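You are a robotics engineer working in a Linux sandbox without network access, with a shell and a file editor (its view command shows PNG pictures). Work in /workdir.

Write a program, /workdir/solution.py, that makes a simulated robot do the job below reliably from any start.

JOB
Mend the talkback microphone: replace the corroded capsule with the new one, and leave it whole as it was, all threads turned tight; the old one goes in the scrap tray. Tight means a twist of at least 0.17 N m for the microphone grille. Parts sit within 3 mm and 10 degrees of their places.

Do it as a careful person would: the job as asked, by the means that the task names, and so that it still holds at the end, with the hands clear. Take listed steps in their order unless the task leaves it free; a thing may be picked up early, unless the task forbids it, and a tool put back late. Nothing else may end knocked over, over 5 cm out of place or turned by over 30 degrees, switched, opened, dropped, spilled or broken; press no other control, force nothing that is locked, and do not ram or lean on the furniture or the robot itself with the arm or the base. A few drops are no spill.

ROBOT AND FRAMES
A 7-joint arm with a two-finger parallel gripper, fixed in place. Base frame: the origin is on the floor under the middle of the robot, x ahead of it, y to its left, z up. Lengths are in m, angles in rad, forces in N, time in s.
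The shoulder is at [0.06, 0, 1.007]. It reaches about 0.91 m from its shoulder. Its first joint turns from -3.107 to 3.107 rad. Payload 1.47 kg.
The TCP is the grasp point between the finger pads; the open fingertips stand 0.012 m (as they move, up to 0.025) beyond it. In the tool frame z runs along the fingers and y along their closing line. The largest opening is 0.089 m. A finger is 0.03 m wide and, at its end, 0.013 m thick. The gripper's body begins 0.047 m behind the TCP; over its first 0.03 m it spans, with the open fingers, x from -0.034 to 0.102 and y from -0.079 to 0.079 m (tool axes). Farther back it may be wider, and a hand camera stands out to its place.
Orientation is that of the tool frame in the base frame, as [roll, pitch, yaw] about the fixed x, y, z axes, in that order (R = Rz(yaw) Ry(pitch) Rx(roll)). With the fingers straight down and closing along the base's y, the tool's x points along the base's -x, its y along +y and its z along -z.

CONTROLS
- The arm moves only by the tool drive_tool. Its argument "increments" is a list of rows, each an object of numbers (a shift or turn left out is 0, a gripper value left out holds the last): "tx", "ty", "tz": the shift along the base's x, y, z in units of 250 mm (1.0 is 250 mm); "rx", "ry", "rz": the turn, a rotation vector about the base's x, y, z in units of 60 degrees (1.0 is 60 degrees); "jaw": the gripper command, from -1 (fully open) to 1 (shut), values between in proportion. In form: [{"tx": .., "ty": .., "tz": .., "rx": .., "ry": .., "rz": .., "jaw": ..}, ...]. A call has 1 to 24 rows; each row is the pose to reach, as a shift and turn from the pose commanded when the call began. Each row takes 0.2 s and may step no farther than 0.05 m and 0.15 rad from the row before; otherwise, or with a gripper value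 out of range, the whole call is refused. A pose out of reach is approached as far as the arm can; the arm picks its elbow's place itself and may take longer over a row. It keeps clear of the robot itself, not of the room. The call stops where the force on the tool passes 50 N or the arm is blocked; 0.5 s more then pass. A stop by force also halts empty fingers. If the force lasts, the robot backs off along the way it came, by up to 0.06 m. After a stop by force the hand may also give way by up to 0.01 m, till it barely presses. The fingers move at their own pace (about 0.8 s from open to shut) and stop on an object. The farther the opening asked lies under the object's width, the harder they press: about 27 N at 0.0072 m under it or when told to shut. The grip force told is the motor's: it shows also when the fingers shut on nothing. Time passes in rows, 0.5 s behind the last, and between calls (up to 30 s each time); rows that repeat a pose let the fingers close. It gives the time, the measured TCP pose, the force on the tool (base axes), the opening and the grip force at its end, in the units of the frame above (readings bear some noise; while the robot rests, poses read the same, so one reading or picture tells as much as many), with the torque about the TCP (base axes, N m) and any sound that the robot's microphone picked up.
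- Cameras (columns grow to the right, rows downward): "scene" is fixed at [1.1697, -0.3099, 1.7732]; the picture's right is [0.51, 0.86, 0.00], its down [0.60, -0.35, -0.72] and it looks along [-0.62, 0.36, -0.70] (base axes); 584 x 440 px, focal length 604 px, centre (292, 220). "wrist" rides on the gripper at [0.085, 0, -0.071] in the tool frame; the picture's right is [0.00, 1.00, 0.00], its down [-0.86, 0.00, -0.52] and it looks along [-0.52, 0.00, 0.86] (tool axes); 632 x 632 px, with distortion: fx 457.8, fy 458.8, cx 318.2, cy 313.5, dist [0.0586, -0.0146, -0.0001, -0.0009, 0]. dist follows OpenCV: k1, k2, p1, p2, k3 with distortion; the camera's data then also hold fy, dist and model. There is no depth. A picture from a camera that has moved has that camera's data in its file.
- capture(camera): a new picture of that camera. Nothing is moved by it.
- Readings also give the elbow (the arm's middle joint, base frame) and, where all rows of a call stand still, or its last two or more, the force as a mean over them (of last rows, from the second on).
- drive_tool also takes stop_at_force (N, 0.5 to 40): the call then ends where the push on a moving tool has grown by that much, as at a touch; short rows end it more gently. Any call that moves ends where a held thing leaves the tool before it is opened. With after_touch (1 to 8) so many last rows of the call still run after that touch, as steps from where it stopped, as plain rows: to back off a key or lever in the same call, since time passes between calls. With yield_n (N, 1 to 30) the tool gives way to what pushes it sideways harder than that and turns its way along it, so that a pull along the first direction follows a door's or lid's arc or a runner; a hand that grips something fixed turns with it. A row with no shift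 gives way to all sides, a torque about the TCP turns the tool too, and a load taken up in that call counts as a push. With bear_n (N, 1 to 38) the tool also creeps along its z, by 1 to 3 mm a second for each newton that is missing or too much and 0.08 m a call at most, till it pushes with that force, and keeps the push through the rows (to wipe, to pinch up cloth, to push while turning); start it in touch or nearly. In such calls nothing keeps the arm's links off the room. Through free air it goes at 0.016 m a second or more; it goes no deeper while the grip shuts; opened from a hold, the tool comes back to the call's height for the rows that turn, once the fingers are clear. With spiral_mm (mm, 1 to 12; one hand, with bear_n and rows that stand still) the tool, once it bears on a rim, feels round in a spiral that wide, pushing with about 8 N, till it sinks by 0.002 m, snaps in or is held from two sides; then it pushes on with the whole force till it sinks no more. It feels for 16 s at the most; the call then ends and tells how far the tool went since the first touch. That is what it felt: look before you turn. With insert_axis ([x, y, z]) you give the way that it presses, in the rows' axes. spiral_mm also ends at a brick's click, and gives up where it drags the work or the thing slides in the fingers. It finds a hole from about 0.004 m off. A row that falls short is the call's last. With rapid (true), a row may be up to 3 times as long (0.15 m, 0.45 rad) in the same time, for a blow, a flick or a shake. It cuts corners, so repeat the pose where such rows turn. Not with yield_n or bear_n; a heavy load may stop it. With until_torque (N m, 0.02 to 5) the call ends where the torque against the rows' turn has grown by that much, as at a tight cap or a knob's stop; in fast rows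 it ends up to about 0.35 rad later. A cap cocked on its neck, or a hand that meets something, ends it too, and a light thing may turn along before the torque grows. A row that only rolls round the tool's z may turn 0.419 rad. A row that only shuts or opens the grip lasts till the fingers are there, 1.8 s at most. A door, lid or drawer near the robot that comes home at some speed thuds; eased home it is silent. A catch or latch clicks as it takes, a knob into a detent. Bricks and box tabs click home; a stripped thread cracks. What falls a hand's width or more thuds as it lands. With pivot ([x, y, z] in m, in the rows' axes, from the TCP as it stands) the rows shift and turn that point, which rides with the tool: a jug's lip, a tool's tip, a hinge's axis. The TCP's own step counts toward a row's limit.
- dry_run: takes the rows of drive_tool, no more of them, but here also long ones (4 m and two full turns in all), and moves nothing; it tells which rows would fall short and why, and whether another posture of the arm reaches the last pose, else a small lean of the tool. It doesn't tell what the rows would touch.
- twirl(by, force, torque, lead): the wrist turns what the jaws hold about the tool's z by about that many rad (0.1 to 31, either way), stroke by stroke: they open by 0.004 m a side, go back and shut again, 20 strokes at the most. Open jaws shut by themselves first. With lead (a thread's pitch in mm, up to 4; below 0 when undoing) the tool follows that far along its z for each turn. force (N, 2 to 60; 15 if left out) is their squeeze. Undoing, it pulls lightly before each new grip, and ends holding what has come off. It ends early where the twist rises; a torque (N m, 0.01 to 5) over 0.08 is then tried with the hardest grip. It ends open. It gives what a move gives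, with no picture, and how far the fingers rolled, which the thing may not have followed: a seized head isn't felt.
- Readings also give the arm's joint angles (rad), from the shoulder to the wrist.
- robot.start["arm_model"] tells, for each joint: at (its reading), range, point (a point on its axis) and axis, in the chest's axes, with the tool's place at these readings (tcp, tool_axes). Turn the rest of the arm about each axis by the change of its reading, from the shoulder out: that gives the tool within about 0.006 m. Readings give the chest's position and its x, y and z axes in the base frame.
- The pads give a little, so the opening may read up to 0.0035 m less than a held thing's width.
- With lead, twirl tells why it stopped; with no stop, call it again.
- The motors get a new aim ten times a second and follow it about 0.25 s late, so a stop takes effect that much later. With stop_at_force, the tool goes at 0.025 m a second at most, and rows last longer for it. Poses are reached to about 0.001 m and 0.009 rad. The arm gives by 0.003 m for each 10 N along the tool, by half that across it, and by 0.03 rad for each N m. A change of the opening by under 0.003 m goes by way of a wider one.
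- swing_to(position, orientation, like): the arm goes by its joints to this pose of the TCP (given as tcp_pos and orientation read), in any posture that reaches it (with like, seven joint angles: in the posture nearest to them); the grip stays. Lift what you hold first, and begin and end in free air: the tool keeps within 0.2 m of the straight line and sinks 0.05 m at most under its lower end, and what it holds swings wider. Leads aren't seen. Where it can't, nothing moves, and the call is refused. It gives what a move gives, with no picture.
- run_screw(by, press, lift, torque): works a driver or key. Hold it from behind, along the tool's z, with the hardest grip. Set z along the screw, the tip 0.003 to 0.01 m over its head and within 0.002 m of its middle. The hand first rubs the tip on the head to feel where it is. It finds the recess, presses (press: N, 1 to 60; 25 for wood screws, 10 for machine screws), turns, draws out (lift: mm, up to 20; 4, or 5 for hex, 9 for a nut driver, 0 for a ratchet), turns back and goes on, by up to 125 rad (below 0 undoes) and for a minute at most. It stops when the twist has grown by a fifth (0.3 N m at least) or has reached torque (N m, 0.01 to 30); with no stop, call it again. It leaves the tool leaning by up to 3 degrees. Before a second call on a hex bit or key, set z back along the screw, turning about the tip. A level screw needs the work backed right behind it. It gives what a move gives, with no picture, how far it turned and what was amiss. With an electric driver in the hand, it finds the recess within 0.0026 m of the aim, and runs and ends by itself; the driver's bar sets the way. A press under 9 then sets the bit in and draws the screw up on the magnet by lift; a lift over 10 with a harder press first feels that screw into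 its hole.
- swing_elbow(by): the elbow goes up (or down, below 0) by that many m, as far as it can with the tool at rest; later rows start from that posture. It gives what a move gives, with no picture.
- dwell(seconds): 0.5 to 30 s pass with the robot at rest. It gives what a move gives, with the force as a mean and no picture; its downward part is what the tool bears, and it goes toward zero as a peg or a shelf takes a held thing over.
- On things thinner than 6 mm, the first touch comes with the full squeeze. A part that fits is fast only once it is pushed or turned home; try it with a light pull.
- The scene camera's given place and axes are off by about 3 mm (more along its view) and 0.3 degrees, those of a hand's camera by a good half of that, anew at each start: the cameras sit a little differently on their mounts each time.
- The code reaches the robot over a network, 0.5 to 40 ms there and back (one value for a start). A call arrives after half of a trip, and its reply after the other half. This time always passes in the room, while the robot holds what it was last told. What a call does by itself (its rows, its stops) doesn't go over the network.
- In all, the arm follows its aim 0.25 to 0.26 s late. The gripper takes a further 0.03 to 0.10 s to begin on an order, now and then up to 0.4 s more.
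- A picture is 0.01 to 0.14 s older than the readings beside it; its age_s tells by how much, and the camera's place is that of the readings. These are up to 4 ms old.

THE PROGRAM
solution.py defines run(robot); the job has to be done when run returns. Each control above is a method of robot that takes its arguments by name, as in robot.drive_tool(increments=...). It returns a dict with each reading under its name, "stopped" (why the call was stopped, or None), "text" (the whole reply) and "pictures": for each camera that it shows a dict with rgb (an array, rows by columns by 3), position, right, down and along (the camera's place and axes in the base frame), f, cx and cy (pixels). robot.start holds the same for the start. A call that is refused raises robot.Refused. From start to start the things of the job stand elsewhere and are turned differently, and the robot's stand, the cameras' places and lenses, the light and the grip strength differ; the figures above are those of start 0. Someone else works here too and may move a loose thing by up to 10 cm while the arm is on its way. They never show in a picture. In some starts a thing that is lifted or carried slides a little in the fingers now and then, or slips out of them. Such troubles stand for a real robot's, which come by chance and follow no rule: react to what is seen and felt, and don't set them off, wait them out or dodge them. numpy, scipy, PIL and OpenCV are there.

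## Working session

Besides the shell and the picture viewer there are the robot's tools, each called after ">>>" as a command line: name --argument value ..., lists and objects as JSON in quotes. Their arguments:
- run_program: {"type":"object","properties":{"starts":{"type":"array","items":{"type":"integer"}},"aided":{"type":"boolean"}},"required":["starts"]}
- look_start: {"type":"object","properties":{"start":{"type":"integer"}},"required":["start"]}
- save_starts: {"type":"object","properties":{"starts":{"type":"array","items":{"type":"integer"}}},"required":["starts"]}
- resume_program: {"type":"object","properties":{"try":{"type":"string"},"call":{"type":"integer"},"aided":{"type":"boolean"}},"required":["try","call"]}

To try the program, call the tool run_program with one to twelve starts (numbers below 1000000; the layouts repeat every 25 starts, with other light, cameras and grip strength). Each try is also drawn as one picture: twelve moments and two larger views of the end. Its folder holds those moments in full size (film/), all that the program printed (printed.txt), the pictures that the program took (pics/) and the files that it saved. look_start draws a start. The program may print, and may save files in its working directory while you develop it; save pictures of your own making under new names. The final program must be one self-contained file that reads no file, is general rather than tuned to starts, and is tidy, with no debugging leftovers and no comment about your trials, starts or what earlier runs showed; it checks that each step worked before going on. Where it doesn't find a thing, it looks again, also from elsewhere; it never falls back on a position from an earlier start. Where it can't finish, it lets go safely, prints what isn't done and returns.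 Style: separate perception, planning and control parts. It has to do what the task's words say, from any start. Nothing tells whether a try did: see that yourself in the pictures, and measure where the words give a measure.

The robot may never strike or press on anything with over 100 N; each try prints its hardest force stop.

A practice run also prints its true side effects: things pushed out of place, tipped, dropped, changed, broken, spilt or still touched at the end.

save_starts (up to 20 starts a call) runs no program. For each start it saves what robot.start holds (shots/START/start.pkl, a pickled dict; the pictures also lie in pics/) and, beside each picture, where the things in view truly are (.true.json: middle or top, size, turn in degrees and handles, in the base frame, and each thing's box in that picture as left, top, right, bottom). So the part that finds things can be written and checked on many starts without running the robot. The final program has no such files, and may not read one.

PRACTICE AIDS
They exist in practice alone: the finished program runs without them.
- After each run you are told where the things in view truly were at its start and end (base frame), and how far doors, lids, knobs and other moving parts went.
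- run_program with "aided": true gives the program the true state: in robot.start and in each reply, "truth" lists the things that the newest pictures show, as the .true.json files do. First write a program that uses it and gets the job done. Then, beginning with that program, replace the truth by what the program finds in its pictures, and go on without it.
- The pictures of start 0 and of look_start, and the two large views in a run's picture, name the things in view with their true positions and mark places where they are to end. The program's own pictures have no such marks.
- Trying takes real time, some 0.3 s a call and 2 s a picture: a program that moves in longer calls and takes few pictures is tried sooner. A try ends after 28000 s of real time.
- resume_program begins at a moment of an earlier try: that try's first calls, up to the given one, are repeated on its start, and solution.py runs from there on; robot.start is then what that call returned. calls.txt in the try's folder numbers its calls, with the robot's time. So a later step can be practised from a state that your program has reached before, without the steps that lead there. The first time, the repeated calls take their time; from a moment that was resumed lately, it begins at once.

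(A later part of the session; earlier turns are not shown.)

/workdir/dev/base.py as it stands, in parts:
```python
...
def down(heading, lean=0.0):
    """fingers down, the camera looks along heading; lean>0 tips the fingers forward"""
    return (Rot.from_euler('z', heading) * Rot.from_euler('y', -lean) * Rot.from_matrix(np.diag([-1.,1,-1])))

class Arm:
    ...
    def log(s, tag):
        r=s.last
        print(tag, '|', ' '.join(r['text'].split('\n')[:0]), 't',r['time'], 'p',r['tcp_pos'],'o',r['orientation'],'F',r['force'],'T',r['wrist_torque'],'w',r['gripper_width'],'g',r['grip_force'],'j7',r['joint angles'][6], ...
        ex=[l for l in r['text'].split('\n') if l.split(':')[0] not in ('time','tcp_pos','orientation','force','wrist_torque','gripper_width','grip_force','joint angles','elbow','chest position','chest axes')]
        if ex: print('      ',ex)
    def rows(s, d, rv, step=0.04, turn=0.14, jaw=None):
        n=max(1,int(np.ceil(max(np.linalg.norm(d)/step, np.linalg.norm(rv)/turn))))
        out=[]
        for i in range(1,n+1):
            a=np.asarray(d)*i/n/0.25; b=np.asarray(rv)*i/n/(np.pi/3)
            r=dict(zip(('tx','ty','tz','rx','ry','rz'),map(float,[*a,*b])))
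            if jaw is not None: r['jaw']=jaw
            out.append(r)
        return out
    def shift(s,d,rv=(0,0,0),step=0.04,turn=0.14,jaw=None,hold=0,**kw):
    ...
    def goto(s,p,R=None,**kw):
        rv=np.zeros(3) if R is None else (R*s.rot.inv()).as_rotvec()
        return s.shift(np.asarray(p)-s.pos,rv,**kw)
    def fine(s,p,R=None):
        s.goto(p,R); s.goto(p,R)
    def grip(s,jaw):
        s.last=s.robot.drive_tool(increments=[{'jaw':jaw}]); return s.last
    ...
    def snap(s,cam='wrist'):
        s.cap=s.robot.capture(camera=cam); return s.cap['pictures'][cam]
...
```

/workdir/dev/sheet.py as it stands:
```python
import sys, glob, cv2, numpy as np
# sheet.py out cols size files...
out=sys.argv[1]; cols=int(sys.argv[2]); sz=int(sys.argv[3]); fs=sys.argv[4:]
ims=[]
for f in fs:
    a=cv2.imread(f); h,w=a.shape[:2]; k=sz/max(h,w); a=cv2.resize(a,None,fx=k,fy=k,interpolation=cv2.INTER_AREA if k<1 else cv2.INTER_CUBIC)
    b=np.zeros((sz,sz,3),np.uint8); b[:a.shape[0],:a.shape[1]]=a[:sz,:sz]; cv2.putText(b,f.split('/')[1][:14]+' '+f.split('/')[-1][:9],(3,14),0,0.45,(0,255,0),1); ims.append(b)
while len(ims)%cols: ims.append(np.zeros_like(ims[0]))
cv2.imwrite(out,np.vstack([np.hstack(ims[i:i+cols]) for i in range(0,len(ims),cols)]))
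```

>>> run_program --starts '[1]' --aided true

```text
start 1: the program ran to its end; ended at 135 s after 21 calls; force stops 0; side effects: talk grille is still touched; picture: runs/006_start1/film.png
truly, at the start (base frame, m): talkback microphone middle [0.622, 0.204, 0.812], turned -122.0 degrees; new capsule middle [0.636, 0.364, 0.786], turned -101.0 degrees; microphone grille middle [0.622, 0.204, 0.884], turned -122.0 degrees; talk scrap top [0.613, 0.032, 0.764], turned -93.0 degrees
truly, at the end (base frame, m): talkback microphone middle [0.622, 0.204, 0.812], turned -122.0 degrees; new capsule middle [0.636, 0.364, 0.786], turned -101.0 degrees; microphone grille middle [0.622, 0.204, 0.963], turned -59.0 degrees; corroded capsule middle [0.622, 0.204, 0.878], turned -122.0 degrees; talk scrap top [0.613, 0.032, 0.764], turned -93.0 degrees; white capsule block middle [0.636, 0.364, 0.767], turned -121.0 degrees; scrap tray middle [0.613, 0.032, 0.773], turned -93.0 degrees; tester key middle [0.938, 0.265, 0.782], slid to -0.0 (shut 0.0, open 0.002); duster middle [0.912, 0.092, 0.76]; battery tester middle [0.95, 0.29, 0.775], turned 0.0 degrees
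truly, parts that move: tester key slides from 0 (shut) to 2 (open) mm: -0 at the start, -0 to -0 on the way, -0 at the end; charger switch turns from -12 (shut) to 12 (open) degrees: -12 at the start, -12 to -12 on the way, -12 at the end
 stop None
       ['mean force: [0.06, 0.04, -0.13]', 'fingers rolled: -3.997', 'strokes: 2']
[('talkback microphone', [0.622, 0.204, 0.812], -122.0), ('new capsule', [0.636, 0.364, 0.786], -101.0), ('microphone grille', [0.622, 0.204, 0.887], 78.0), ('white capsule block', [0.636, 0.364, 0.767], -121.0)]
twirl |  t 131.8 p [0.6225, 0.2038, 0.9046] o [-3.138, -0.033, -2.771] F [-0.2, -0.4, -1.2] T [0.01, 0.02, 0.01] w 0.0493 g 28.2 j7 -2.979 stop it has come off its thread and is still held
       ['fingers rolled: -3.857', 'strokes: 2', 'stopped: it has come off its thread and is still held']
[('talkback microphone', [0.622, 0.204, 0.812], -122.0), ('new capsule', [0.636, 0.364, 0.786], -101.0), ('microphone grille', [0.622, 0.204, 0.893], -59.0), ('white capsule block', [0.636, 0.364, 0.767], -121.0)]
up |  t 135.4 p [0.6226, 0.2043, 0.9749] o [-3.138, -0.033, -2.77] F [-0.3, 0.8, -0.4] T [0.02, 0.02, 0.01] w 0.0493 g 27.7 j7 -3.002 stop None
       ["joints allow a turn about the tool's z of: [6.283, -0.175]"]
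[{'name': 'talkback microphone', 'centre': [0.622, 0.204, 0.812], 'size': [0.124, 0.124, 0.105], 'yaw': -122.0, 'tilt': 0, 'foot_top_z': [0.76, 0.865]}, {'name': 'new capsule', 'centre': [0.636, 0.364, 0.786], 'size': [0.027, 0.027, 0.041], 'yaw': -101.0, 'tilt': 0, 'foot_top_z': [0.766, 0.807]}, {'name': 'microphone grille', 'centre': [0.622, 0.204, 0.963], 'size': [0.05, 0.05, 0.06], 'yaw': -59.0, 'tilt': 2, 'foot_top_z': [0.932, 0.995]}, {'name': 'corroded capsule', 'centre': [0.622, 0.204, 0.878], 'size': [0.027, 0.027, 0.041], 'yaw': -122.0, 'tilt': 0, 'foot_top_z': [0.857, 0.898]}, {'name': 'talk scrap', 'top': [0.613, 0.032, 0.764], 'size': [0.084, 0.094], 'yaw': -93.0}, {'name': 'white capsule block', 'centre': [0.636, 0.364, 0.767], 'size': [0.056, 0.056, 0.014], 'yaw': -121.0, 'tilt': 0, 'foot_top_z': [0.76, 0.774]}, {'name': 'scrap tray', 'centre': [0.613, 0.032, 0.773], 'size': [0.09, 0.1, 0.026], 'yaw': -93.0, 'tilt': 0, 'foot_top_z': [0.76, 0.786]}, {'name': 'tester key', 'centre': [0.938, 0.265, 0.782], 'handles': [[0.938, 0.265, 0.785]], 'moves': 'slides', 'axis': [0.0, 0.0, -1.0], 'now': -0.0, 'shut_open': [0.0, 0.002]}, {'name': 'duster', 'centre': [0.912, 0.092, 0.76], 'corners': [[1.026, 0.213, 0.761], [0.787, 0.205, 0.761], [0.793, -0.037, 0.761], [1.032, -0.029, 0.761]], 'top_z': 0.762}, {'name': 'battery tester', 'centre': [0.95, 0.29, 0.775], 'size': [0.08, 0.11, 0.031], 'yaw': 0.0, 'tilt': 0, 'foot_top_z': [0.76, 0.791]}]
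```

```bash
cd /workdir; d=$(ls -d runs/* | tail -1); cut -c1-700 $d/printed.txt; python3 dev/sheet.py dev/s.png 3 500 $(ls $d/pics/*.png | tail -n +3)
```

```text
over |  t 2.6 p [0.6223, 0.204, 0.96] o [-3.14, 0.0, 2.583] F [-0.5, -0.5, -0.7] T [0.01, -0.03, -0.02] w 0.0889 g 0.1 j7 -2.293 stop None
       ["joints allow a turn about the tool's z of: [5.76, -0.873]"]
at |  t 4.2 p [0.6212, 0.2045, 0.8938] o [-3.14, 0.002, 2.583] F [-0.7, 0.1, 0.0] T [-0.04, -0.04, 0.0] w 0.0889 g 0.0 j7 -2.313 stop None
       ["joints allow a turn about the tool's z of: [5.76, -0.873]"]
pre |  t 5.8 p [0.6213, 0.2044, 0.8946] o [3.14, -0.007, 2.583] F [-0.2, -0.1, 0.5] T [-0.01, 0.0, 0.01] w 0.0579 g 0.1 j7 -2.32 stop None
       ['mean force: [-0.08, 0.08, 0.02]', "joints allow a turn about the tool's z of: [5.76, -0.873]"]
grip |  t 6.7 p [0.6216, 0.2048, 0.8949] o [3.138, -0.007, 2.583] F [2.2, 1.5, -0.2] T [0.02, -0.01, 0.02] w 0.05 g 9.0 j7 -2.32 stop None
       ['mean force: [0.66, 0.56, 0.06]', "joints allow a turn about the tool's z of: [5.76, -0.873]"]
twirl |  t 46.7 p [0.6218, 0.2039, 0.896] o [-3.128, -0.007, 0.3] F [0.4, 0.4, -0.3] T [0.01, -0.01, -0.01] w 0.0734 g 0.1 j7 -0.075 stop None
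       ['mean force: [-0.06, -0.16, -0.36]', 'fingers rolled: -3.997', 'strokes: 4']
[('talkback microphone', [0.622, 0.204, 0.812], -122.0), ('new capsule', [0.636, 0.364, 0.786], -101.0), ('microphone grille', [0.622, 0.204, 0.885], 108.0), ('white capsule block', [0.636, 0.364, 0.767], -121.0)]
twirl |  t 70.4 p [0.6224, 0.2042, 0.8968] o [-3.123, -0.012, 1.134] F [0.6, -1.0, 0.5] T [-0.01, -0.02, -0.03] w 0.0734 g 0.2 j7 -0.826 stop None
       ['mean force: [-0.12, 0.04, -0.11]', 'fingers rolled: -3.997', 'strokes: 3']
[('talkback microphone', [0.622, 0.204, 0.812], -122.0), ('new capsule', [0.636, 0.364, 0.786], -101.0), ('microphone grille', [0.622, 0.204, 0.886], -23.0), ('white capsule block', [0.636, 0.364, 0.767], -121.0)]
twirl |  t 94.2 p [0.6226, 0.2045, 0.8978] o [-3.119, -0.025, 1.983] F [-0.1, 0.2, -0.8] T [0.01, 0.03, 0.02] w 0.0734 g 0.1 j7 -1.599 stop None
       ['mean force: [0.1, 0.21, 0.11]', 'fingers rolled: -3.997', 'strokes: 3']
[('talkback microphone', [0.622, 0.204, 0.812], -122.0), ('new capsule', [0.636, 0.364, 0.786], -101.0), ('microphone grille', [0.622, 0.204, 0.886], -153.0), ('white capsule block', [0.636, 0.364, 0.767], -121.0)]
twirl |  t 114.5 p [0.6225, 0.2045, 0.8985] o [-3.124, -0.034, 2.817] F [0.8, -0.2, -0.1] T [0.02, -0.02, 0.0] w 0.0731 g 0.0 j7 -2.349 stop None
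       ['mean force: [0.06, 0.04, -0.13]', 'fingers rolled: -3.997', 'strokes: 2']
[('talkback microphone', [0.622, 0.204, 0.812], -122.0), ('new capsule', [0.636, 0.364, 0.786], -101.0), ('microphone grille', [0.622, 0.204, 0.887], 78.0), ('white capsule block', [0.636, 0.364, 0.767], -121.0)]
twirl |  t 131.8 p [0.6225, 0.2038, 0.9046] o [-3.138, -0.033, -2.771] F [-0.2, -0.4, -1.2] T [0.01, 0.02, 0.01] w 0.0493 g 28.2 j7 -2.979 stop it has come off its thread and is still held
       ['fingers rolled: -3.857', 'strokes: 2', 'stopped: it has come off its thread and is still held']
[('talkback microphone', [0.622, 0.204, 0.812], -122.0), ('new capsule', [0.636, 0.364, 0.786], -101.0), ('microphone grille', [0.622, 0.204, 0.893], -59.0), ('white capsule block', [0.636, 0.364, 0.767], -121.0)]
up |  t 135.4 p [0.6226, 0.2043, 0.9749] o [-3.138, -0.033, -2.77] F [-0.3, 0.8, -0.4] T [0.02, 0.02, 0.01] w 0.0493 g 27.7 j7 -3.002 stop None
       ["joints allow a turn about the tool's z of: [6.283, -0.175]"]
[{'name': 'talkback microphone', 'centre': [0.622, 0.204, 0.812], 'size': [0.124, 0.124, 0.105], 'yaw': -122.0, 'tilt': 0, 'foot_top_z': [0.76, 0.865]}, {'name': 'new capsule', 'centre': [0.636, 0.364, 0.786], 'size': [0.027, 0.027, 0.041], 'yaw': -101.0, 'tilt': 0, 'foot_top_z': [0.766, 0.807]}, {'name': 'microphone grille', 'centre': [0.622, 0.204, 0.963], 'size': [0.05, 0.05, 0.06], 'yaw': -59.0, 'tilt': 2, 'foot_top_z': [0.932, 0.995]}, {'name': 'corroded capsule', 'centre': [0.622, 0.204, 0.878], 'size': [0.027, 0.027, 0.041], 'yaw': -122.0, 'tilt': 0, 'foot_top_z': [0.857, 0.898]}, {'name': 'talk scrap', 'top': [0.613, 0.032, 0.764], 'size': [0.084, 0.094], 'yaw': -93.0}, {'name': 'whi
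```

View /workdir/dev/s.png

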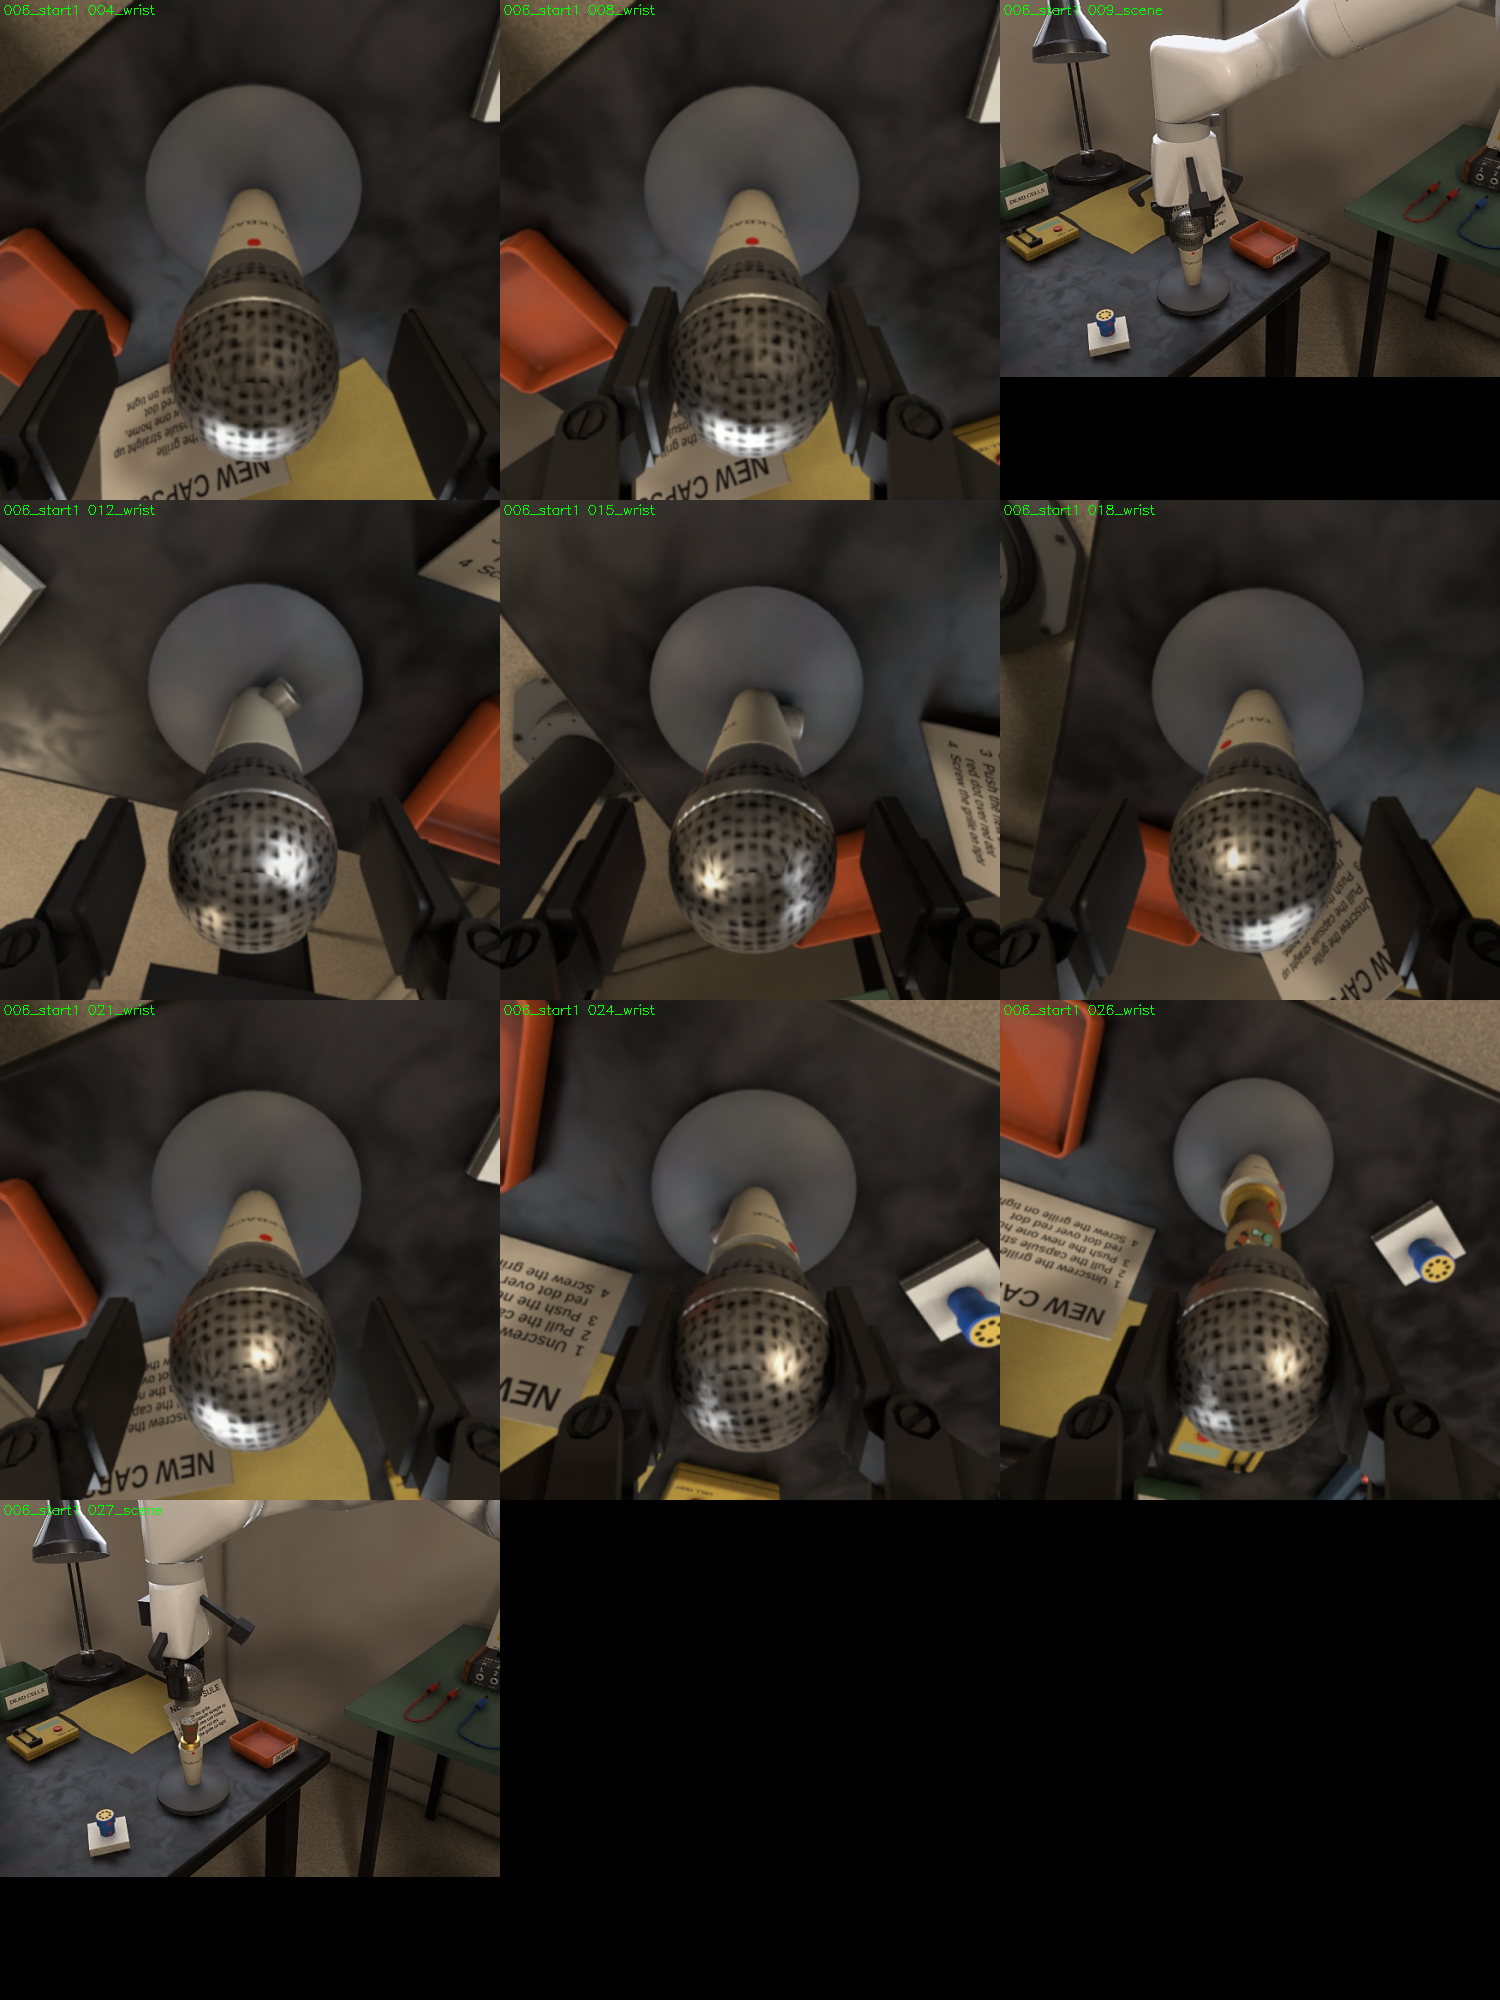

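```bash
cd /workdir; sed -i "s/        if ex: print('      ',ex)/        ex=[l for l in ex if not l.startswith('joints allow')]\n        if ex: print('      ',ex)/" dev/base.py; cat >> dev/base.py <<'E'
def brief(a):
    print('   TRUTH',[(t['name'][:9],t.get('centre'),t.get('yaw'),t.get('tilt')) for t in a.cap['truth'] if t['name'][:5] in ('micro','talkb','new c','corro')])
E
cat dev/base.py > solution.py; cat >> solution.py <<'E'
def run(robot):
    a=Arm(robot)
    m=np.array([0.622,0.204,0.0]); c=np.array([0.636,0.364,0]); t=np.array([0.613,0.032,0]); Z=np.array([0,0,1.])
    h=np.radians(-32)
    g=np.array([0.55,0.30,0])
    a.goto(g+0.98*Z,down(h)); a.log('over')
    a.goto(g+0.815*Z,down(h)); a.log('low')
    a.shift(-0.025*Z,step=0.003,stop_at_force=3); a.log('touch')
    a.grip(-0.6); a.log('open'); a.snap(); brief(a)
    a.goto(g+0.86*Z); a.snap()
    a.goto(g+0.96*Z); a.grip(-1)
    a.goto(m+0.96*Z,down(h)); a.snap()
    a.fine(m+0.90*Z,down(h)); a.log('at'); a.snap()
    a.grip(0.2); a.log('pre')
    a.grip(1); a.log('grip'); a.snap()
    for i in range(6):
        a.shift(0.002*Z,hold=2); a.log('pull')
    a.shift(0.03*Z,step=0.005); a.log('up'); a.snap(); brief(a)
    a.goto(t+0.95*Z); a.goto(t+0.815*Z); a.shift(-0.025*Z,step=0.003,stop_at_force=3); a.log('touch'); a.grip(0); a.snap(); brief(a)
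    a.goto(t+0.95*Z); a.grip(-1); a.snap()
    a.goto(m+0.95*Z); a.goto(m+0.88*Z);a.snap(); 
    u=np.array([np.cos(h),np.sin(h),0])
    a.goto(m+0.89*Z+0.05*u,down(h,-0.3));a.snap();  brief(a)
    a.goto(m+0.95*Z,down(h))
E
tail -5 runs/006_start1/calls.txt
```

```text
17 131.8 s twirl
18 131.8 s capture
19 135.4 s drive_tool
20 135.4 s capture
21 135.4 s capture
```

>>> resume_program --try "006_start1" --call 19 --aided true

```text
start 1: the program ran to its end; ended at 172 s after 39 calls; force stops 0; side effects: none; picture: runs/007_start1/film.png
truly, at the start (base frame, m): talkback microphone middle [0.622, 0.204, 0.812], turned -122.0 degrees; new capsule middle [0.636, 0.364, 0.786], turned -101.0 degrees; microphone grille middle [0.622, 0.204, 0.884], turned -122.0 degrees; talk scrap top [0.613, 0.032, 0.764], turned -93.0 degrees
truly, at the end (base frame, m): talkback microphone middle [0.622, 0.204, 0.812], turned -122.0 degrees; new capsule middle [0.636, 0.364, 0.786], turned -101.0 degrees; microphone grille middle [0.551, 0.301, 0.79], turned -107.0 degrees; corroded capsule middle [0.613, 0.032, 0.784], turned -122.0 degrees; talk scrap top [0.613, 0.032, 0.764], turned -93.0 degrees; white capsule block middle [0.636, 0.364, 0.767], turned -121.0 degrees; scrap tray middle [0.613, 0.032, 0.773], turned -93.0 degrees; tester key middle [0.938, 0.265, 0.782], slid to -0.0 (shut 0.0, open 0.002); duster middle [0.912, 0.092, 0.76]; battery tester middle [0.95, 0.29, 0.775], turned 0.0 degrees
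truly, parts that move: tester key slides from 0 (shut) to 2 (open) mm: -0 at the start, -0 to -0 on the way, -0 at the end; charger switch turns from -12 (shut) to 12 (open) degrees: -12 at the start, -12 to -12 on the way, -12 at the end
46, 0.8997] o [-3.14, -0.002, 2.587] F [-0.1, -0.4, 0.8] T [-0.02, 0.01, -0.01] w 0.0267 g 27.7 j7 -2.096 stop None
       ['mean force: [-0.18, -0.27, 0.28]']
pull |  t 151.5 p [0.622, 0.2046, 0.8997] o [-3.14, -0.002, 2.587] F [0.8, 0.2, -4.5] T [0.04, -0.06, -0.03] w 0.0267 g 28.2 j7 -2.096 stop None
       ['mean force: [1.2, 0.18, -3.69]']
pull |  t 152.6 p [0.622, 0.2046, 0.9037] o [-3.14, -0.002, 2.587] F [1.4, 0.7, -0.5] T [0.0, 0.03, -0.03] w 0.0267 g 27.8 j7 -2.098 stop None
       ['mean force: [-0.57, -0.21, -0.06]', 'heard: pop']
pull |  t 153.7 p [0.6216, 0.2048, 0.9057] o [-3.14, 0.0, 2.585] F [1.0, -1.2, -0.2] T [-0.06, -0.05, -0.01] w 0.0267 g 27.9 j7 -2.096 stop None
       ['mean force: [0.78, -0.81, -0.6]']
pull |  t 154.8 p [0.6218, 0.2047, 0.9076] o [-3.14, -0.002, 2.587] F [0.6, 0.2, 0.1] T [0.0, 0.01, -0.01] w 0.0267 g 27.9 j7 -2.098 stop None
       ['mean force: [-0.33, 0.06, -0.05]']
pull |  t 156.0 p [0.6215, 0.2046, 0.9097] o [-3.14, -0.002, 2.587] F [0.0, 0.5, 0.0] T [0.01, -0.04, 0.02] w 0.0267 g 27.7 j7 -2.1 stop None
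       ['mean force: [0.31, 0.17, -0.13]']
pull |  t 157.1 p [0.6216, 0.2046, 0.9115] o [-3.14, -0.002, 2.587] F [0.7, -0.9, 0.0] T [0.02, -0.01, 0.02] w 0.0267 g 28.4 j7 -2.1 stop None
       ['mean force: [0.14, 0.02, -0.34]']
up |  t 158.8 p [0.6213, 0.2055, 0.9418] o [-3.14, -0.002, 2.587] F [-1.1, -0.3, -0.1] T [0.01, 0.0, -0.01] w 0.0267 g 27.7 j7 -2.108 stop None
   TRUTH [('talkback ', [0.622, 0.204, 0.812], -122.0, 0), ('new capsu', [0.636, 0.364, 0.786], -101.0, 0), ('microphon', [0.551, 0.301, 0.79], -107.0, 0), ('corroded ', [0.622, 0.205, 0.92], -122.0, 0)]
touch |  t 163.2 p [0.6128, 0.0321, 0.8066] o [-3.14, -0.002, 2.587] F [0.2, 0.1, 0.8] T [0.0, 0.02, 0.01] w 0.0267 g 28.0 j7 -2.382 stop stopped in row 5: the force on the tool changed by as much as was asked; the commanded pose now lies on the row's line, as far along as the tool got
       ["stopped in row 5: the force on the tool changed by as much as was asked; the commanded pose now lies on the row's line, as far along as the tool got"]
   TRUTH [('talkback ', [0.622, 0.204, 0.812], -122.0, 0), ('new capsu', [0.636, 0.364, 0.786], -101.0, 0), ('microphon', [0.551, 0.301, 0.79], -107.0, 0), ('corroded ', [0.613, 0.032, 0.784], -122.0, 0)]
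   TRUTH [('talkback ', [0.622, 0.204, 0.812], -122.0, 0), ('new capsu', [0.636, 0.364, 0.786], -101.0, 0), ('microphon', [0.551, 0.301, 0.79], -107.0, 0), ('corroded ', [0.613, 0.032, 0.784], -122.0, 0)]
```

```bash
cd /workdir; d=$(ls -d runs/* | tail -1); cut -c1-400 $d/printed.txt; python3 dev/sheet.py dev/s.png 4 480 $(ls $d/pics/*wrist.png | tail -n 10)
```

```text
over |  t 137.3 p [0.5504, 0.2987, 0.9793] o [3.14, -0.002, 2.583] F [0.4, -0.4, -0.5] T [0.02, 0.02, -0.01] w 0.0491 g 27.6 j7 -1.922 stop None
low |  t 138.8 p [0.55, 0.3008, 0.8147] o [3.138, -0.002, 2.587] F [0.2, 0.2, 0.1] T [0.0, 0.01, 0.02] w 0.0488 g 25.9 j7 -1.848 stop None
touch |  t 140.6 p [0.5499, 0.3012, 0.8023] o [3.14, -0.002, 2.587] F [-0.7, -0.2, 0.2] T [0.02, 0.0, 0.01] w 0.0488 g 25.9 j7 -1.84 stop stopped in row 6: the force on the tool changed by as much as was asked; the commanded pose now lies on the row's line, as far along as the tool got
       ["stopped in row 6: the force on the tool changed by as much as was asked; the commanded pose now lies on the row's line, as far along as the tool got"]
open |  t 141.7 p [0.5498, 0.3012, 0.8023] o [3.14, -0.002, 2.587] F [-0.4, -0.7, 0.1] T [0.02, -0.02, 0.0] w 0.0716 g 0.0 j7 -1.84 stop None
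       ['mean force: [0.06, -0.22, 0.39]']
   TRUTH [('talkback ', [0.622, 0.204, 0.812], -122.0, 0), ('new capsu', [0.636, 0.364, 0.786], -101.0, 0), ('microphon', [0.551, 0.301, 0.79], -107.0, 0)]
at |  t 147.9 p [0.622, 0.2047, 0.8994] o [-3.14, -0.002, 2.58] F [-0.3, 0.1, 0.9] T [0.02, -0.03, 0.02] w 0.0884 g 0.1 j7 -2.091 stop None
pre |  t 149.3 p [0.6221, 0.2047, 0.8996] o [-3.14, -0.002, 2.587] F [-0.8, 0.4, 0.7] T [-0.01, 0.04, -0.01] w 0.0352 g 0.1 j7 -2.096 stop None
       ['mean force: [0.1, 0.1, 0.32]']
grip |  t 150.4 p [0.622, 0.2046, 0.8997] o [-3.14, -0.002, 2.587] F [-0.1, -0.4, 0.8] T [-0.02, 0.01, -0.01] w 0.0267 g 27.7 j7 -2.096 stop None
       ['mean force: [-0.18, -0.27, 0.28]']
pull |  t 151.5 p [0.622, 0.2046, 0.8997] o [-3.14, -0.002, 2.587] F [0.8, 0.2, -4.5] T [0.04, -0.06, -0.03] w 0.0267 g 28.2 j7 -2.096 stop None
       ['mean force: [1.2, 0.18, -3.69]']
pull |  t 152.6 p [0.622, 0.2046, 0.9037] o [-3.14, -0.002, 2.587] F [1.4, 0.7, -0.5] T [0.0, 0.03, -0.03] w 0.0267 g 27.8 j7 -2.098 stop None
       ['mean force: [-0.57, -0.21, -0.06]', 'heard: pop']
pull |  t 153.7 p [0.6216, 0.2048, 0.9057] o [-3.14, 0.0, 2.585] F [1.0, -1.2, -0.2] T [-0.06, -0.05, -0.01] w 0.0267 g 27.9 j7 -2.096 stop None
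       ['mean force: [0.78, -0.81, -0.6]']
pull |  t 154.8 p [0.6218, 0.2047, 0.9076] o [-3.14, -0.002, 2.587] F [0.6, 0.2, 0.1] T [0.0, 0.01, -0.01] w 0.0267 g 27.9 j7 -2.098 stop None
       ['mean force: [-0.33, 0.06, -0.05]']
pull |  t 156.0 p [0.6215, 0.2046, 0.9097] o [-3.14, -0.002, 2.587] F [0.0, 0.5, 0.0] T [0.01, -0.04, 0.02] w 0.0267 g 27.7 j7 -2.1 stop None
       ['mean force: [0.31, 0.17, -0.13]']
pull |  t 157.1 p [0.6216, 0.2046, 0.9115] o [-3.14, -0.002, 2.587] F [0.7, -0.9, 0.0] T [0.02, -0.01, 0.02] w 0.0267 g 28.4 j7 -2.1 stop None
       ['mean force: [0.14, 0.02, -0.34]']
up |  t 158.8 p [0.6213, 0.2055, 0.9418] o [-3.14, -0.002, 2.587] F [-1.1, -0.3, -0.1] T [0.01, 0.0, -0.01] w 0.0267 g 27.7 j7 -2.108 stop None
   TRUTH [('talkback ', [0.622, 0.204, 0.812], -122.0, 0), ('new capsu', [0.636, 0.364, 0.786], -101.0, 0), ('microphon', [0.551, 0.301, 0.79], -107.0, 0), ('corroded ', [0.622, 0.205, 0.92], -122.0, 0)]
touch |  t 163.2 p [0.6128, 0.0321, 0.8066] o [-3.14, -0.002, 2.587] F [0.2, 0.1, 0.8] T [0.0, 0.02, 0.01] w 0.0267 g 28.0 j7 -2.382 stop stopped in row 5: the force on the tool changed by as much as was asked; the commanded pose now lies on the row's line, as far along as the tool got
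       ["stopped in row 5: the force on the tool changed by as much as was asked; the commanded pose now lies on the row's line, as far along as the tool got"]
   TRUTH [('talkback ', [0.622, 0.204, 0.812], -122.0, 0), ('new capsu', [0.636, 0.364, 0.786], -101.0, 0), ('microphon', [0.551, 0.301, 0.79], -107.0, 0), ('corroded ', [0.613, 0.032, 0.784], -122.0, 0)]
   TRUTH [('talkback ', [0.622, 0.204, 0.812], -122.0, 0), ('new capsu', [0.636, 0.364, 0.786], -101.0, 0), ('microphon', [0.551, 0.301, 0.79], -107.0, 0), ('corroded ', [0.613, 0.032, 0.784], -122.0, 0)]
```

View /workdir/dev/s.png

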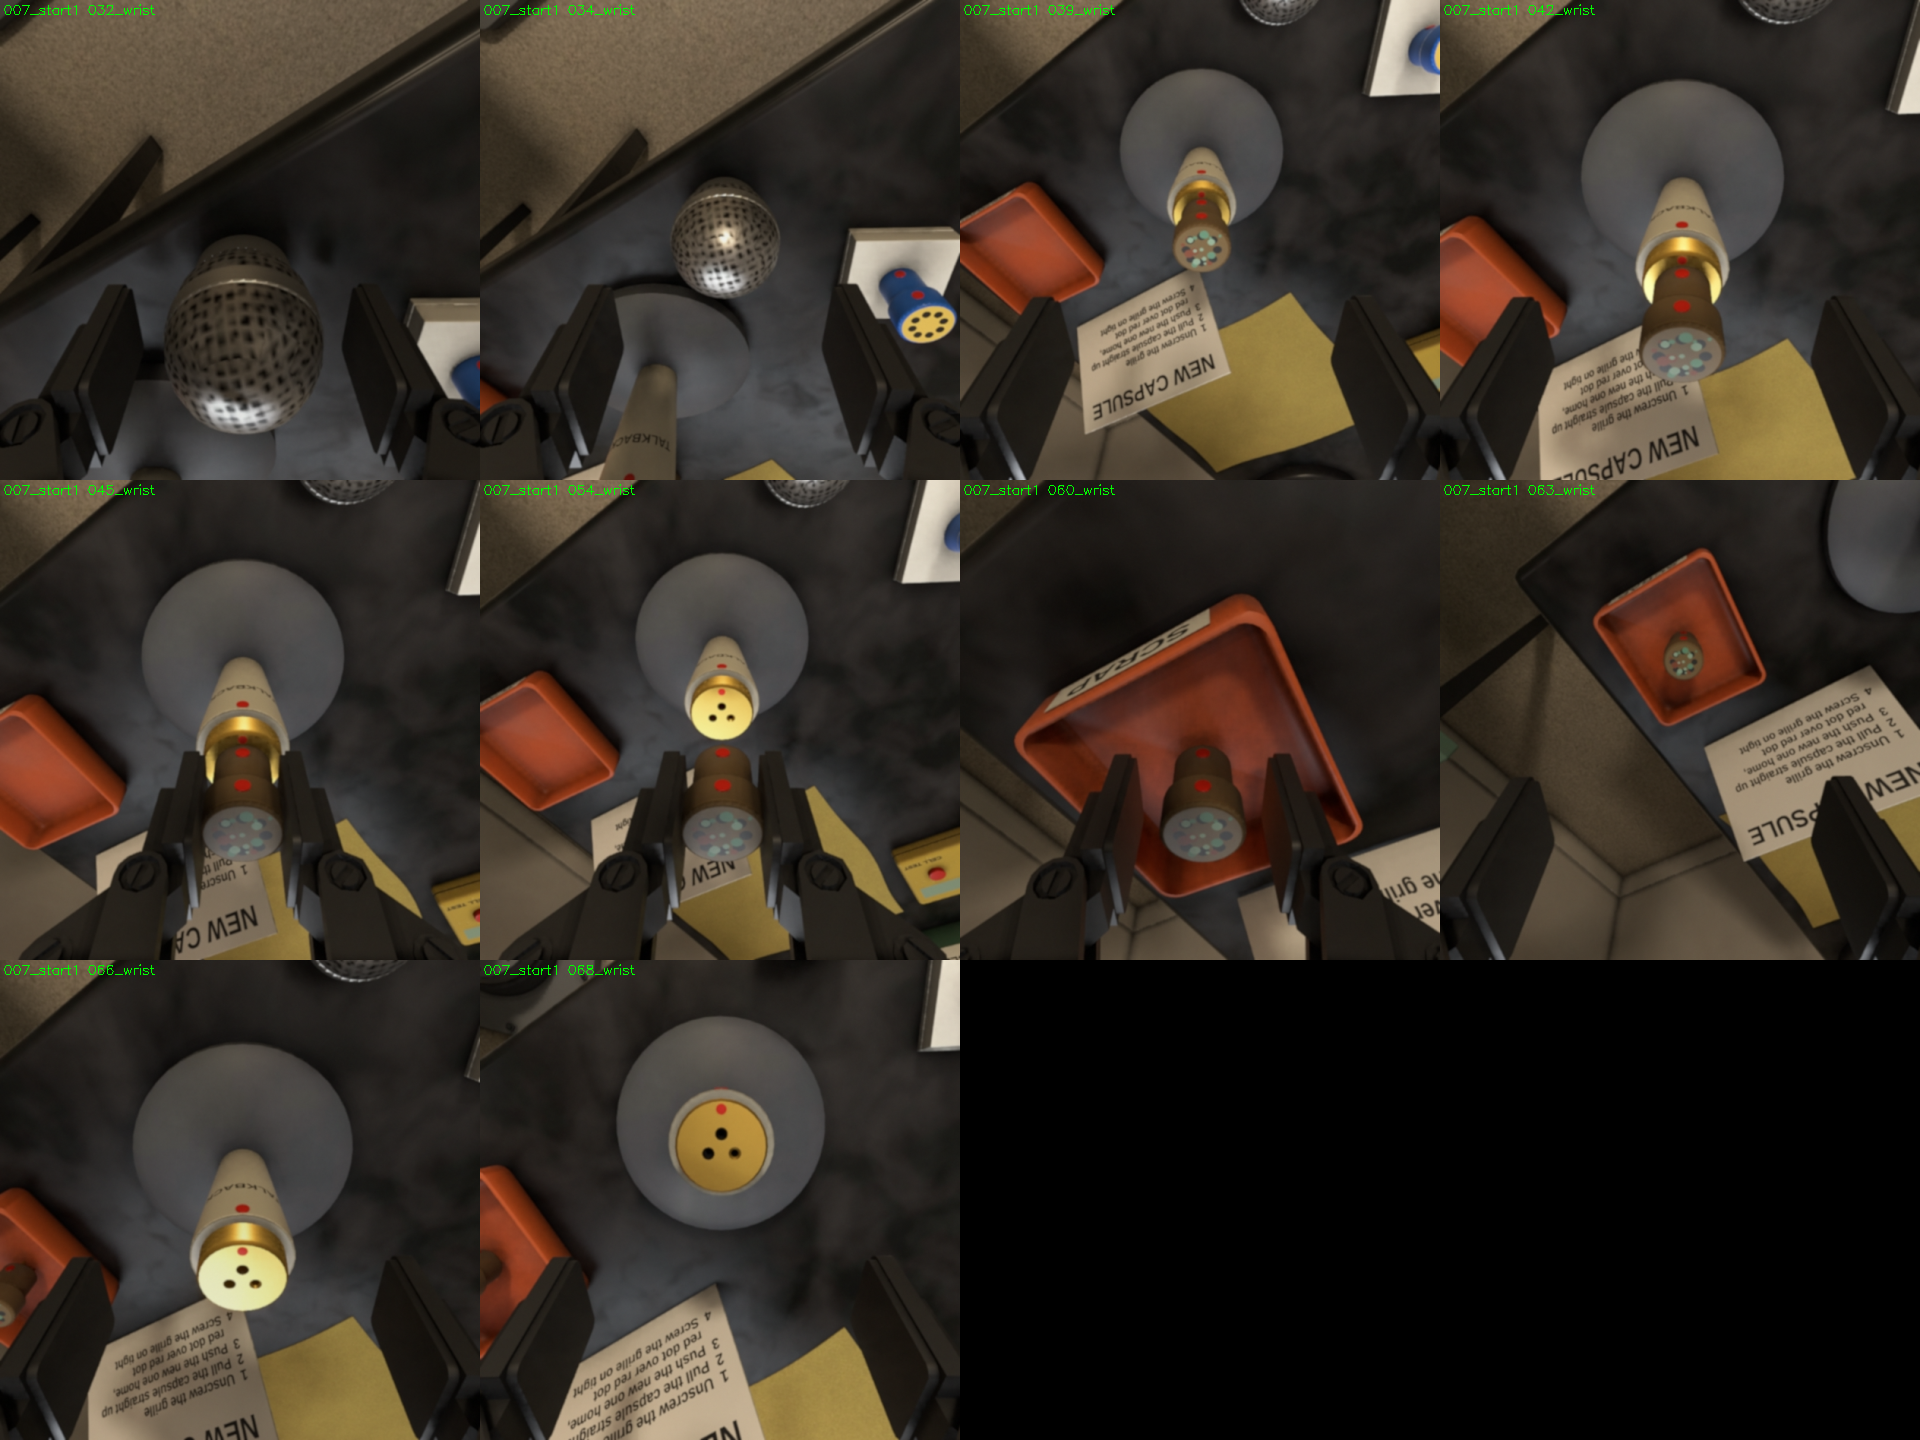

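```bash
cd /workdir; tail -2 runs/007_start1/calls.txt; python3 - <<'E'
s=open('dev/base.py').read()
a=s.index("        print(tag, '|'"); b=s.index("    def rows")
s=s[:a]+'''        ex=[l[:60] for l in r['text'].split('\\n') if l.split(':')[0] not in ('time','tcp_pos','orientation','force','wrist_torque','gripper_width','grip_force','joint angles','elbow','chest position','chest axes') and not l.startswith('joints allow')]
        print(tag, r['time'], r['tcp_pos'],r['orientation'],'F',r['force'],'Tz',r['wrist_torque'][2],'w',r['gripper_width'],'g',r['grip_force'],'j7',r['joint angles'][6],ex)
'''+s[b:]
open('dev/base.py','w').write(s.replace("print(tag, r","print(tag, r"))
E
cat dev/base.py > solution.py; cat >> solution.py <<'E'
def run(robot):
    a=Arm(robot)
    m=np.array([0.622,0.2045,0.0]); c=np.array([0.636,0.364,0]); t=np.array([0.613,0.032,0]); Z=np.array([0,0,1.])
    h=np.radians(-32); hc=np.radians(-11)
    g=np.array([0.551,0.301,0])
    a.goto(c+0.95*Z,down(hc)); a.goto(c+0.83*Z,down(hc)); a.grip(0); a.fine(c+0.8087*Z,down(hc)); a.grip(1); a.log('grip'); a.snap()
    a.shift(0.012*Z,step=0.002); a.log('lift'); a.goto(c+0.94*Z); a.goto(m+0.93*Z,down(h)); a.fine(m+0.913*Z,down(h)); a.log('over'); a.snap()
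    for i in range(9):
        a.shift(-0.002*Z,hold=2); a.log('push')
        if a.last['force'][2]>12: break
    a.snap(); brief(a)
    a.grip(0); a.goto(m+0.96*Z); a.snap(); a.grip(-0.7)
    a.goto(g+0.96*Z); a.goto(g+0.83*Z); a.fine(g+0.797*Z,down(h)); a.grip(1); a.log('grip'); a.goto(g+0.96*Z); a.goto(m+0.96*Z); a.fine(m+0.945*Z,down(h)); a.snap()
    a.shift(-0.035*Z,step=0.005,stop_at_force=4); a.log('down'); a.fine(m+0.909*Z,down(h)); a.log('x')
    a.shift(-0.02*Z,step=0.002,stop_at_force=4); a.log('touch'); a.snap(); brief(a)
E
```

```text
57 170.4 s capture
58 171.7 s drive_tool
```

>>> resume_program --try "007_start1" --call 58 --aided true

```text
start 1: the program ran to its end; ended at 218 s after 42 calls; force stops 0; side effects: talk grille is still touched; picture: runs/008_start1/film.png
truly, at the start (base frame, m): talkback microphone middle [0.622, 0.204, 0.812], turned -122.0 degrees; new capsule middle [0.636, 0.364, 0.786], turned -101.0 degrees; microphone grille middle [0.622, 0.204, 0.884], turned -122.0 degrees; talk scrap top [0.613, 0.032, 0.764], turned -93.0 degrees
truly, at the end (base frame, m): talkback microphone middle [0.622, 0.204, 0.812], turned -122.0 degrees; microphone grille middle [0.622, 0.204, 0.887], turned -110.0 degrees; corroded capsule middle [0.613, 0.032, 0.784], turned -128.0 degrees; talk scrap top [0.613, 0.032, 0.764], turned -93.0 degrees; white capsule block middle [0.636, 0.364, 0.767], turned -121.0 degrees; scrap tray middle [0.613, 0.032, 0.773], turned -93.0 degrees; duster middle [0.912, 0.092, 0.76]; tester key middle [0.938, 0.265, 0.782], slid to -0.0 (shut 0.0, open 0.002); battery tester middle [0.95, 0.29, 0.775], turned 0.0 degrees
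truly, parts that move: tester key slides from 0 (shut) to 2 (open) mm: -0 at the start, -0 to -0 on the way, -0 at the end
4, 0.007, 2.951] F [-0.1, 0.0, -0.2] Tz -0.01 w 0.0269 g 28.3 j7 -2.201 []
over 187.7 [0.6227, 0.2045, 0.9119] [-3.136, 0.002, 2.581] F [-0.4, 0.6, -0.9] Tz 0.01 w 0.0269 g 28.4 j7 -2.084 []
push 188.9 [0.6226, 0.2045, 0.9095] [-3.136, 0.002, 2.581] F [0.4, 0.6, -0.6] Tz 0.01 w 0.0269 g 28.6 j7 -2.084 ['mean force: [-0.04, -0.29, -0.16]']
push 190.0 [0.6228, 0.2045, 0.9085] [-3.136, 0.002, 2.581] F [0.1, 0.5, 0.1] Tz -0.01 w 0.0269 g 27.7 j7 -2.082 ['mean force: [0.0, 0.05, -0.41]']
push 191.1 [0.6228, 0.2046, 0.9072] [-3.136, 0.002, 2.581] F [-0.1, 0.6, 1.9] Tz 0.03 w 0.0269 g 28.4 j7 -2.082 ['mean force: [-0.67, 0.03, 1.53]']
push 192.2 [0.6228, 0.2046, 0.9071] [-3.136, 0.002, 2.581] F [-2.7, -1.1, 5.7] Tz -0.01 w 0.0269 g 27.9 j7 -2.082 ['mean force: [-2.02, -0.24, 5.04]']
push 193.3 [0.6229, 0.2046, 0.907] [-3.136, 0.0, 2.583] F [-3.6, -1.2, 8.1] Tz 0.01 w 0.0269 g 27.9 j7 -2.084 ['mean force: [-4.4, -0.77, 8.29]']
push 194.4 [0.6217, 0.2048, 0.8996] [-3.138, 0.002, 2.583] F [-1.6, 1.6, -0.5] Tz -0.01 w 0.0269 g 28.2 j7 -2.079 ['mean force: [-2.1, 0.8, 4.26]', 'heard: snap']
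push 195.6 [0.6217, 0.2048, 0.8996] [-3.136, 0.002, 2.583] F [-2.6, 1.7, 1.2] Tz 0.0 w 0.0269 g 27.7 j7 -2.079 ['mean force: [-2.72, 1.52, 2.0]']
push 196.7 [0.6217, 0.2048, 0.8996] [-3.136, 0.002, 2.583] F [-4.0, 1.0, 5.0] Tz 0.01 w 0.0269 g 27.3 j7 -2.079 ['mean force: [-3.97, 0.8, 5.35]']
push 197.8 [0.6217, 0.2048, 0.8996] [-3.136, 0.002, 2.583] F [-5.0, -0.4, 8.0] Tz 0.02 w 0.0269 g 27.9 j7 -2.079 ['mean force: [-5.55, -0.01, 8.35]']
   TRUTH [('talkback ', [0.622, 0.204, 0.812], -122.0, 0), ('new capsu', [0.622, 0.204, 0.878], -122.0, 0), ('microphon', [0.55, 0.301, 0.79], -111.0, 0), ('corroded ', [0.613, 0.032, 0.784], -128.0, 0)]
grip 207.7 [0.5514, 0.3009, 0.7968] [3.14, -0.004, 2.585] F [-0.2, 0.2, -0.3] Tz 0.04 w 0.0488 g 27.9 j7 -1.819 ['mean force: [-0.18, -0.21, -0.01]']
down 214.3 [0.6216, 0.204, 0.9106] [-3.14, 0.005, 2.585] F [0.8, -0.6, -0.1] Tz 0.0 w 0.0488 g 27.7 j7 -2.082 []
x 215.7 [0.6224, 0.2045, 0.9091] [3.14, -0.003, 2.585] F [1.2, 0.1, 0.6] Tz 0.03 w 0.0488 g 27.1 j7 -2.087 []
touch 218.1 [0.6231, 0.2039, 0.8941] [3.14, -0.002, 2.583] F [-0.5, 0.4, -0.1] Tz -0.04 w 0.0488 g 27.4 j7 -2.08 ['stopped in row 9: the force on the tool changed by as much a']
   TRUTH [('talkback ', [0.622, 0.204, 0.812], -122.0, 0), ('new capsu', [0.622, 0.204, 0.878], -122.0, 0), ('microphon', [0.622, 0.204, 0.887], -110.0, 0), ('corroded ', [0.613, 0.032, 0.784], -128.0, 0)]
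```

```bash
cd /workdir; d=$(ls -d runs/* | tail -1); head -8 $d/printed.txt | cut -c1-250 ; tail -1 $d/calls.txt; python3 dev/sheet.py dev/s.png 3 480 $(ls $d/pics/*wrist.png | tail -n 6)
```

```text
grip 181.8 [0.6362, 0.3639, 0.8088] [-3.138, 0.007, 2.951] F [-0.1, 0.6, 1.0] Tz -0.06 w 0.0269 g 27.8 j7 -2.199 ['mean force: [0.15, -0.01, 0.06]']
lift 183.5 [0.636, 0.3646, 0.8203] [-3.14, 0.007, 2.951] F [-0.1, 0.0, -0.2] Tz -0.01 w 0.0269 g 28.3 j7 -2.201 []
over 187.7 [0.6227, 0.2045, 0.9119] [-3.136, 0.002, 2.581] F [-0.4, 0.6, -0.9] Tz 0.01 w 0.0269 g 28.4 j7 -2.084 []
push 188.9 [0.6226, 0.2045, 0.9095] [-3.136, 0.002, 2.581] F [0.4, 0.6, -0.6] Tz 0.01 w 0.0269 g 28.6 j7 -2.084 ['mean force: [-0.04, -0.29, -0.16]']
push 190.0 [0.6228, 0.2045, 0.9085] [-3.136, 0.002, 2.581] F [0.1, 0.5, 0.1] Tz -0.01 w 0.0269 g 27.7 j7 -2.082 ['mean force: [0.0, 0.05, -0.41]']
push 191.1 [0.6228, 0.2046, 0.9072] [-3.136, 0.002, 2.581] F [-0.1, 0.6, 1.9] Tz 0.03 w 0.0269 g 28.4 j7 -2.082 ['mean force: [-0.67, 0.03, 1.53]']
push 192.2 [0.6228, 0.2046, 0.9071] [-3.136, 0.002, 2.581] F [-2.7, -1.1, 5.7] Tz -0.01 w 0.0269 g 27.9 j7 -2.082 ['mean force: [-2.02, -0.24, 5.04]']
push 193.3 [0.6229, 0.2046, 0.907] [-3.136, 0.0, 2.583] F [-3.6, -1.2, 8.1] Tz 0.01 w 0.0269 g 27.9 j7 -2.084 ['mean force: [-4.4, -0.77, 8.29]']
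100 218.1 s capture
```

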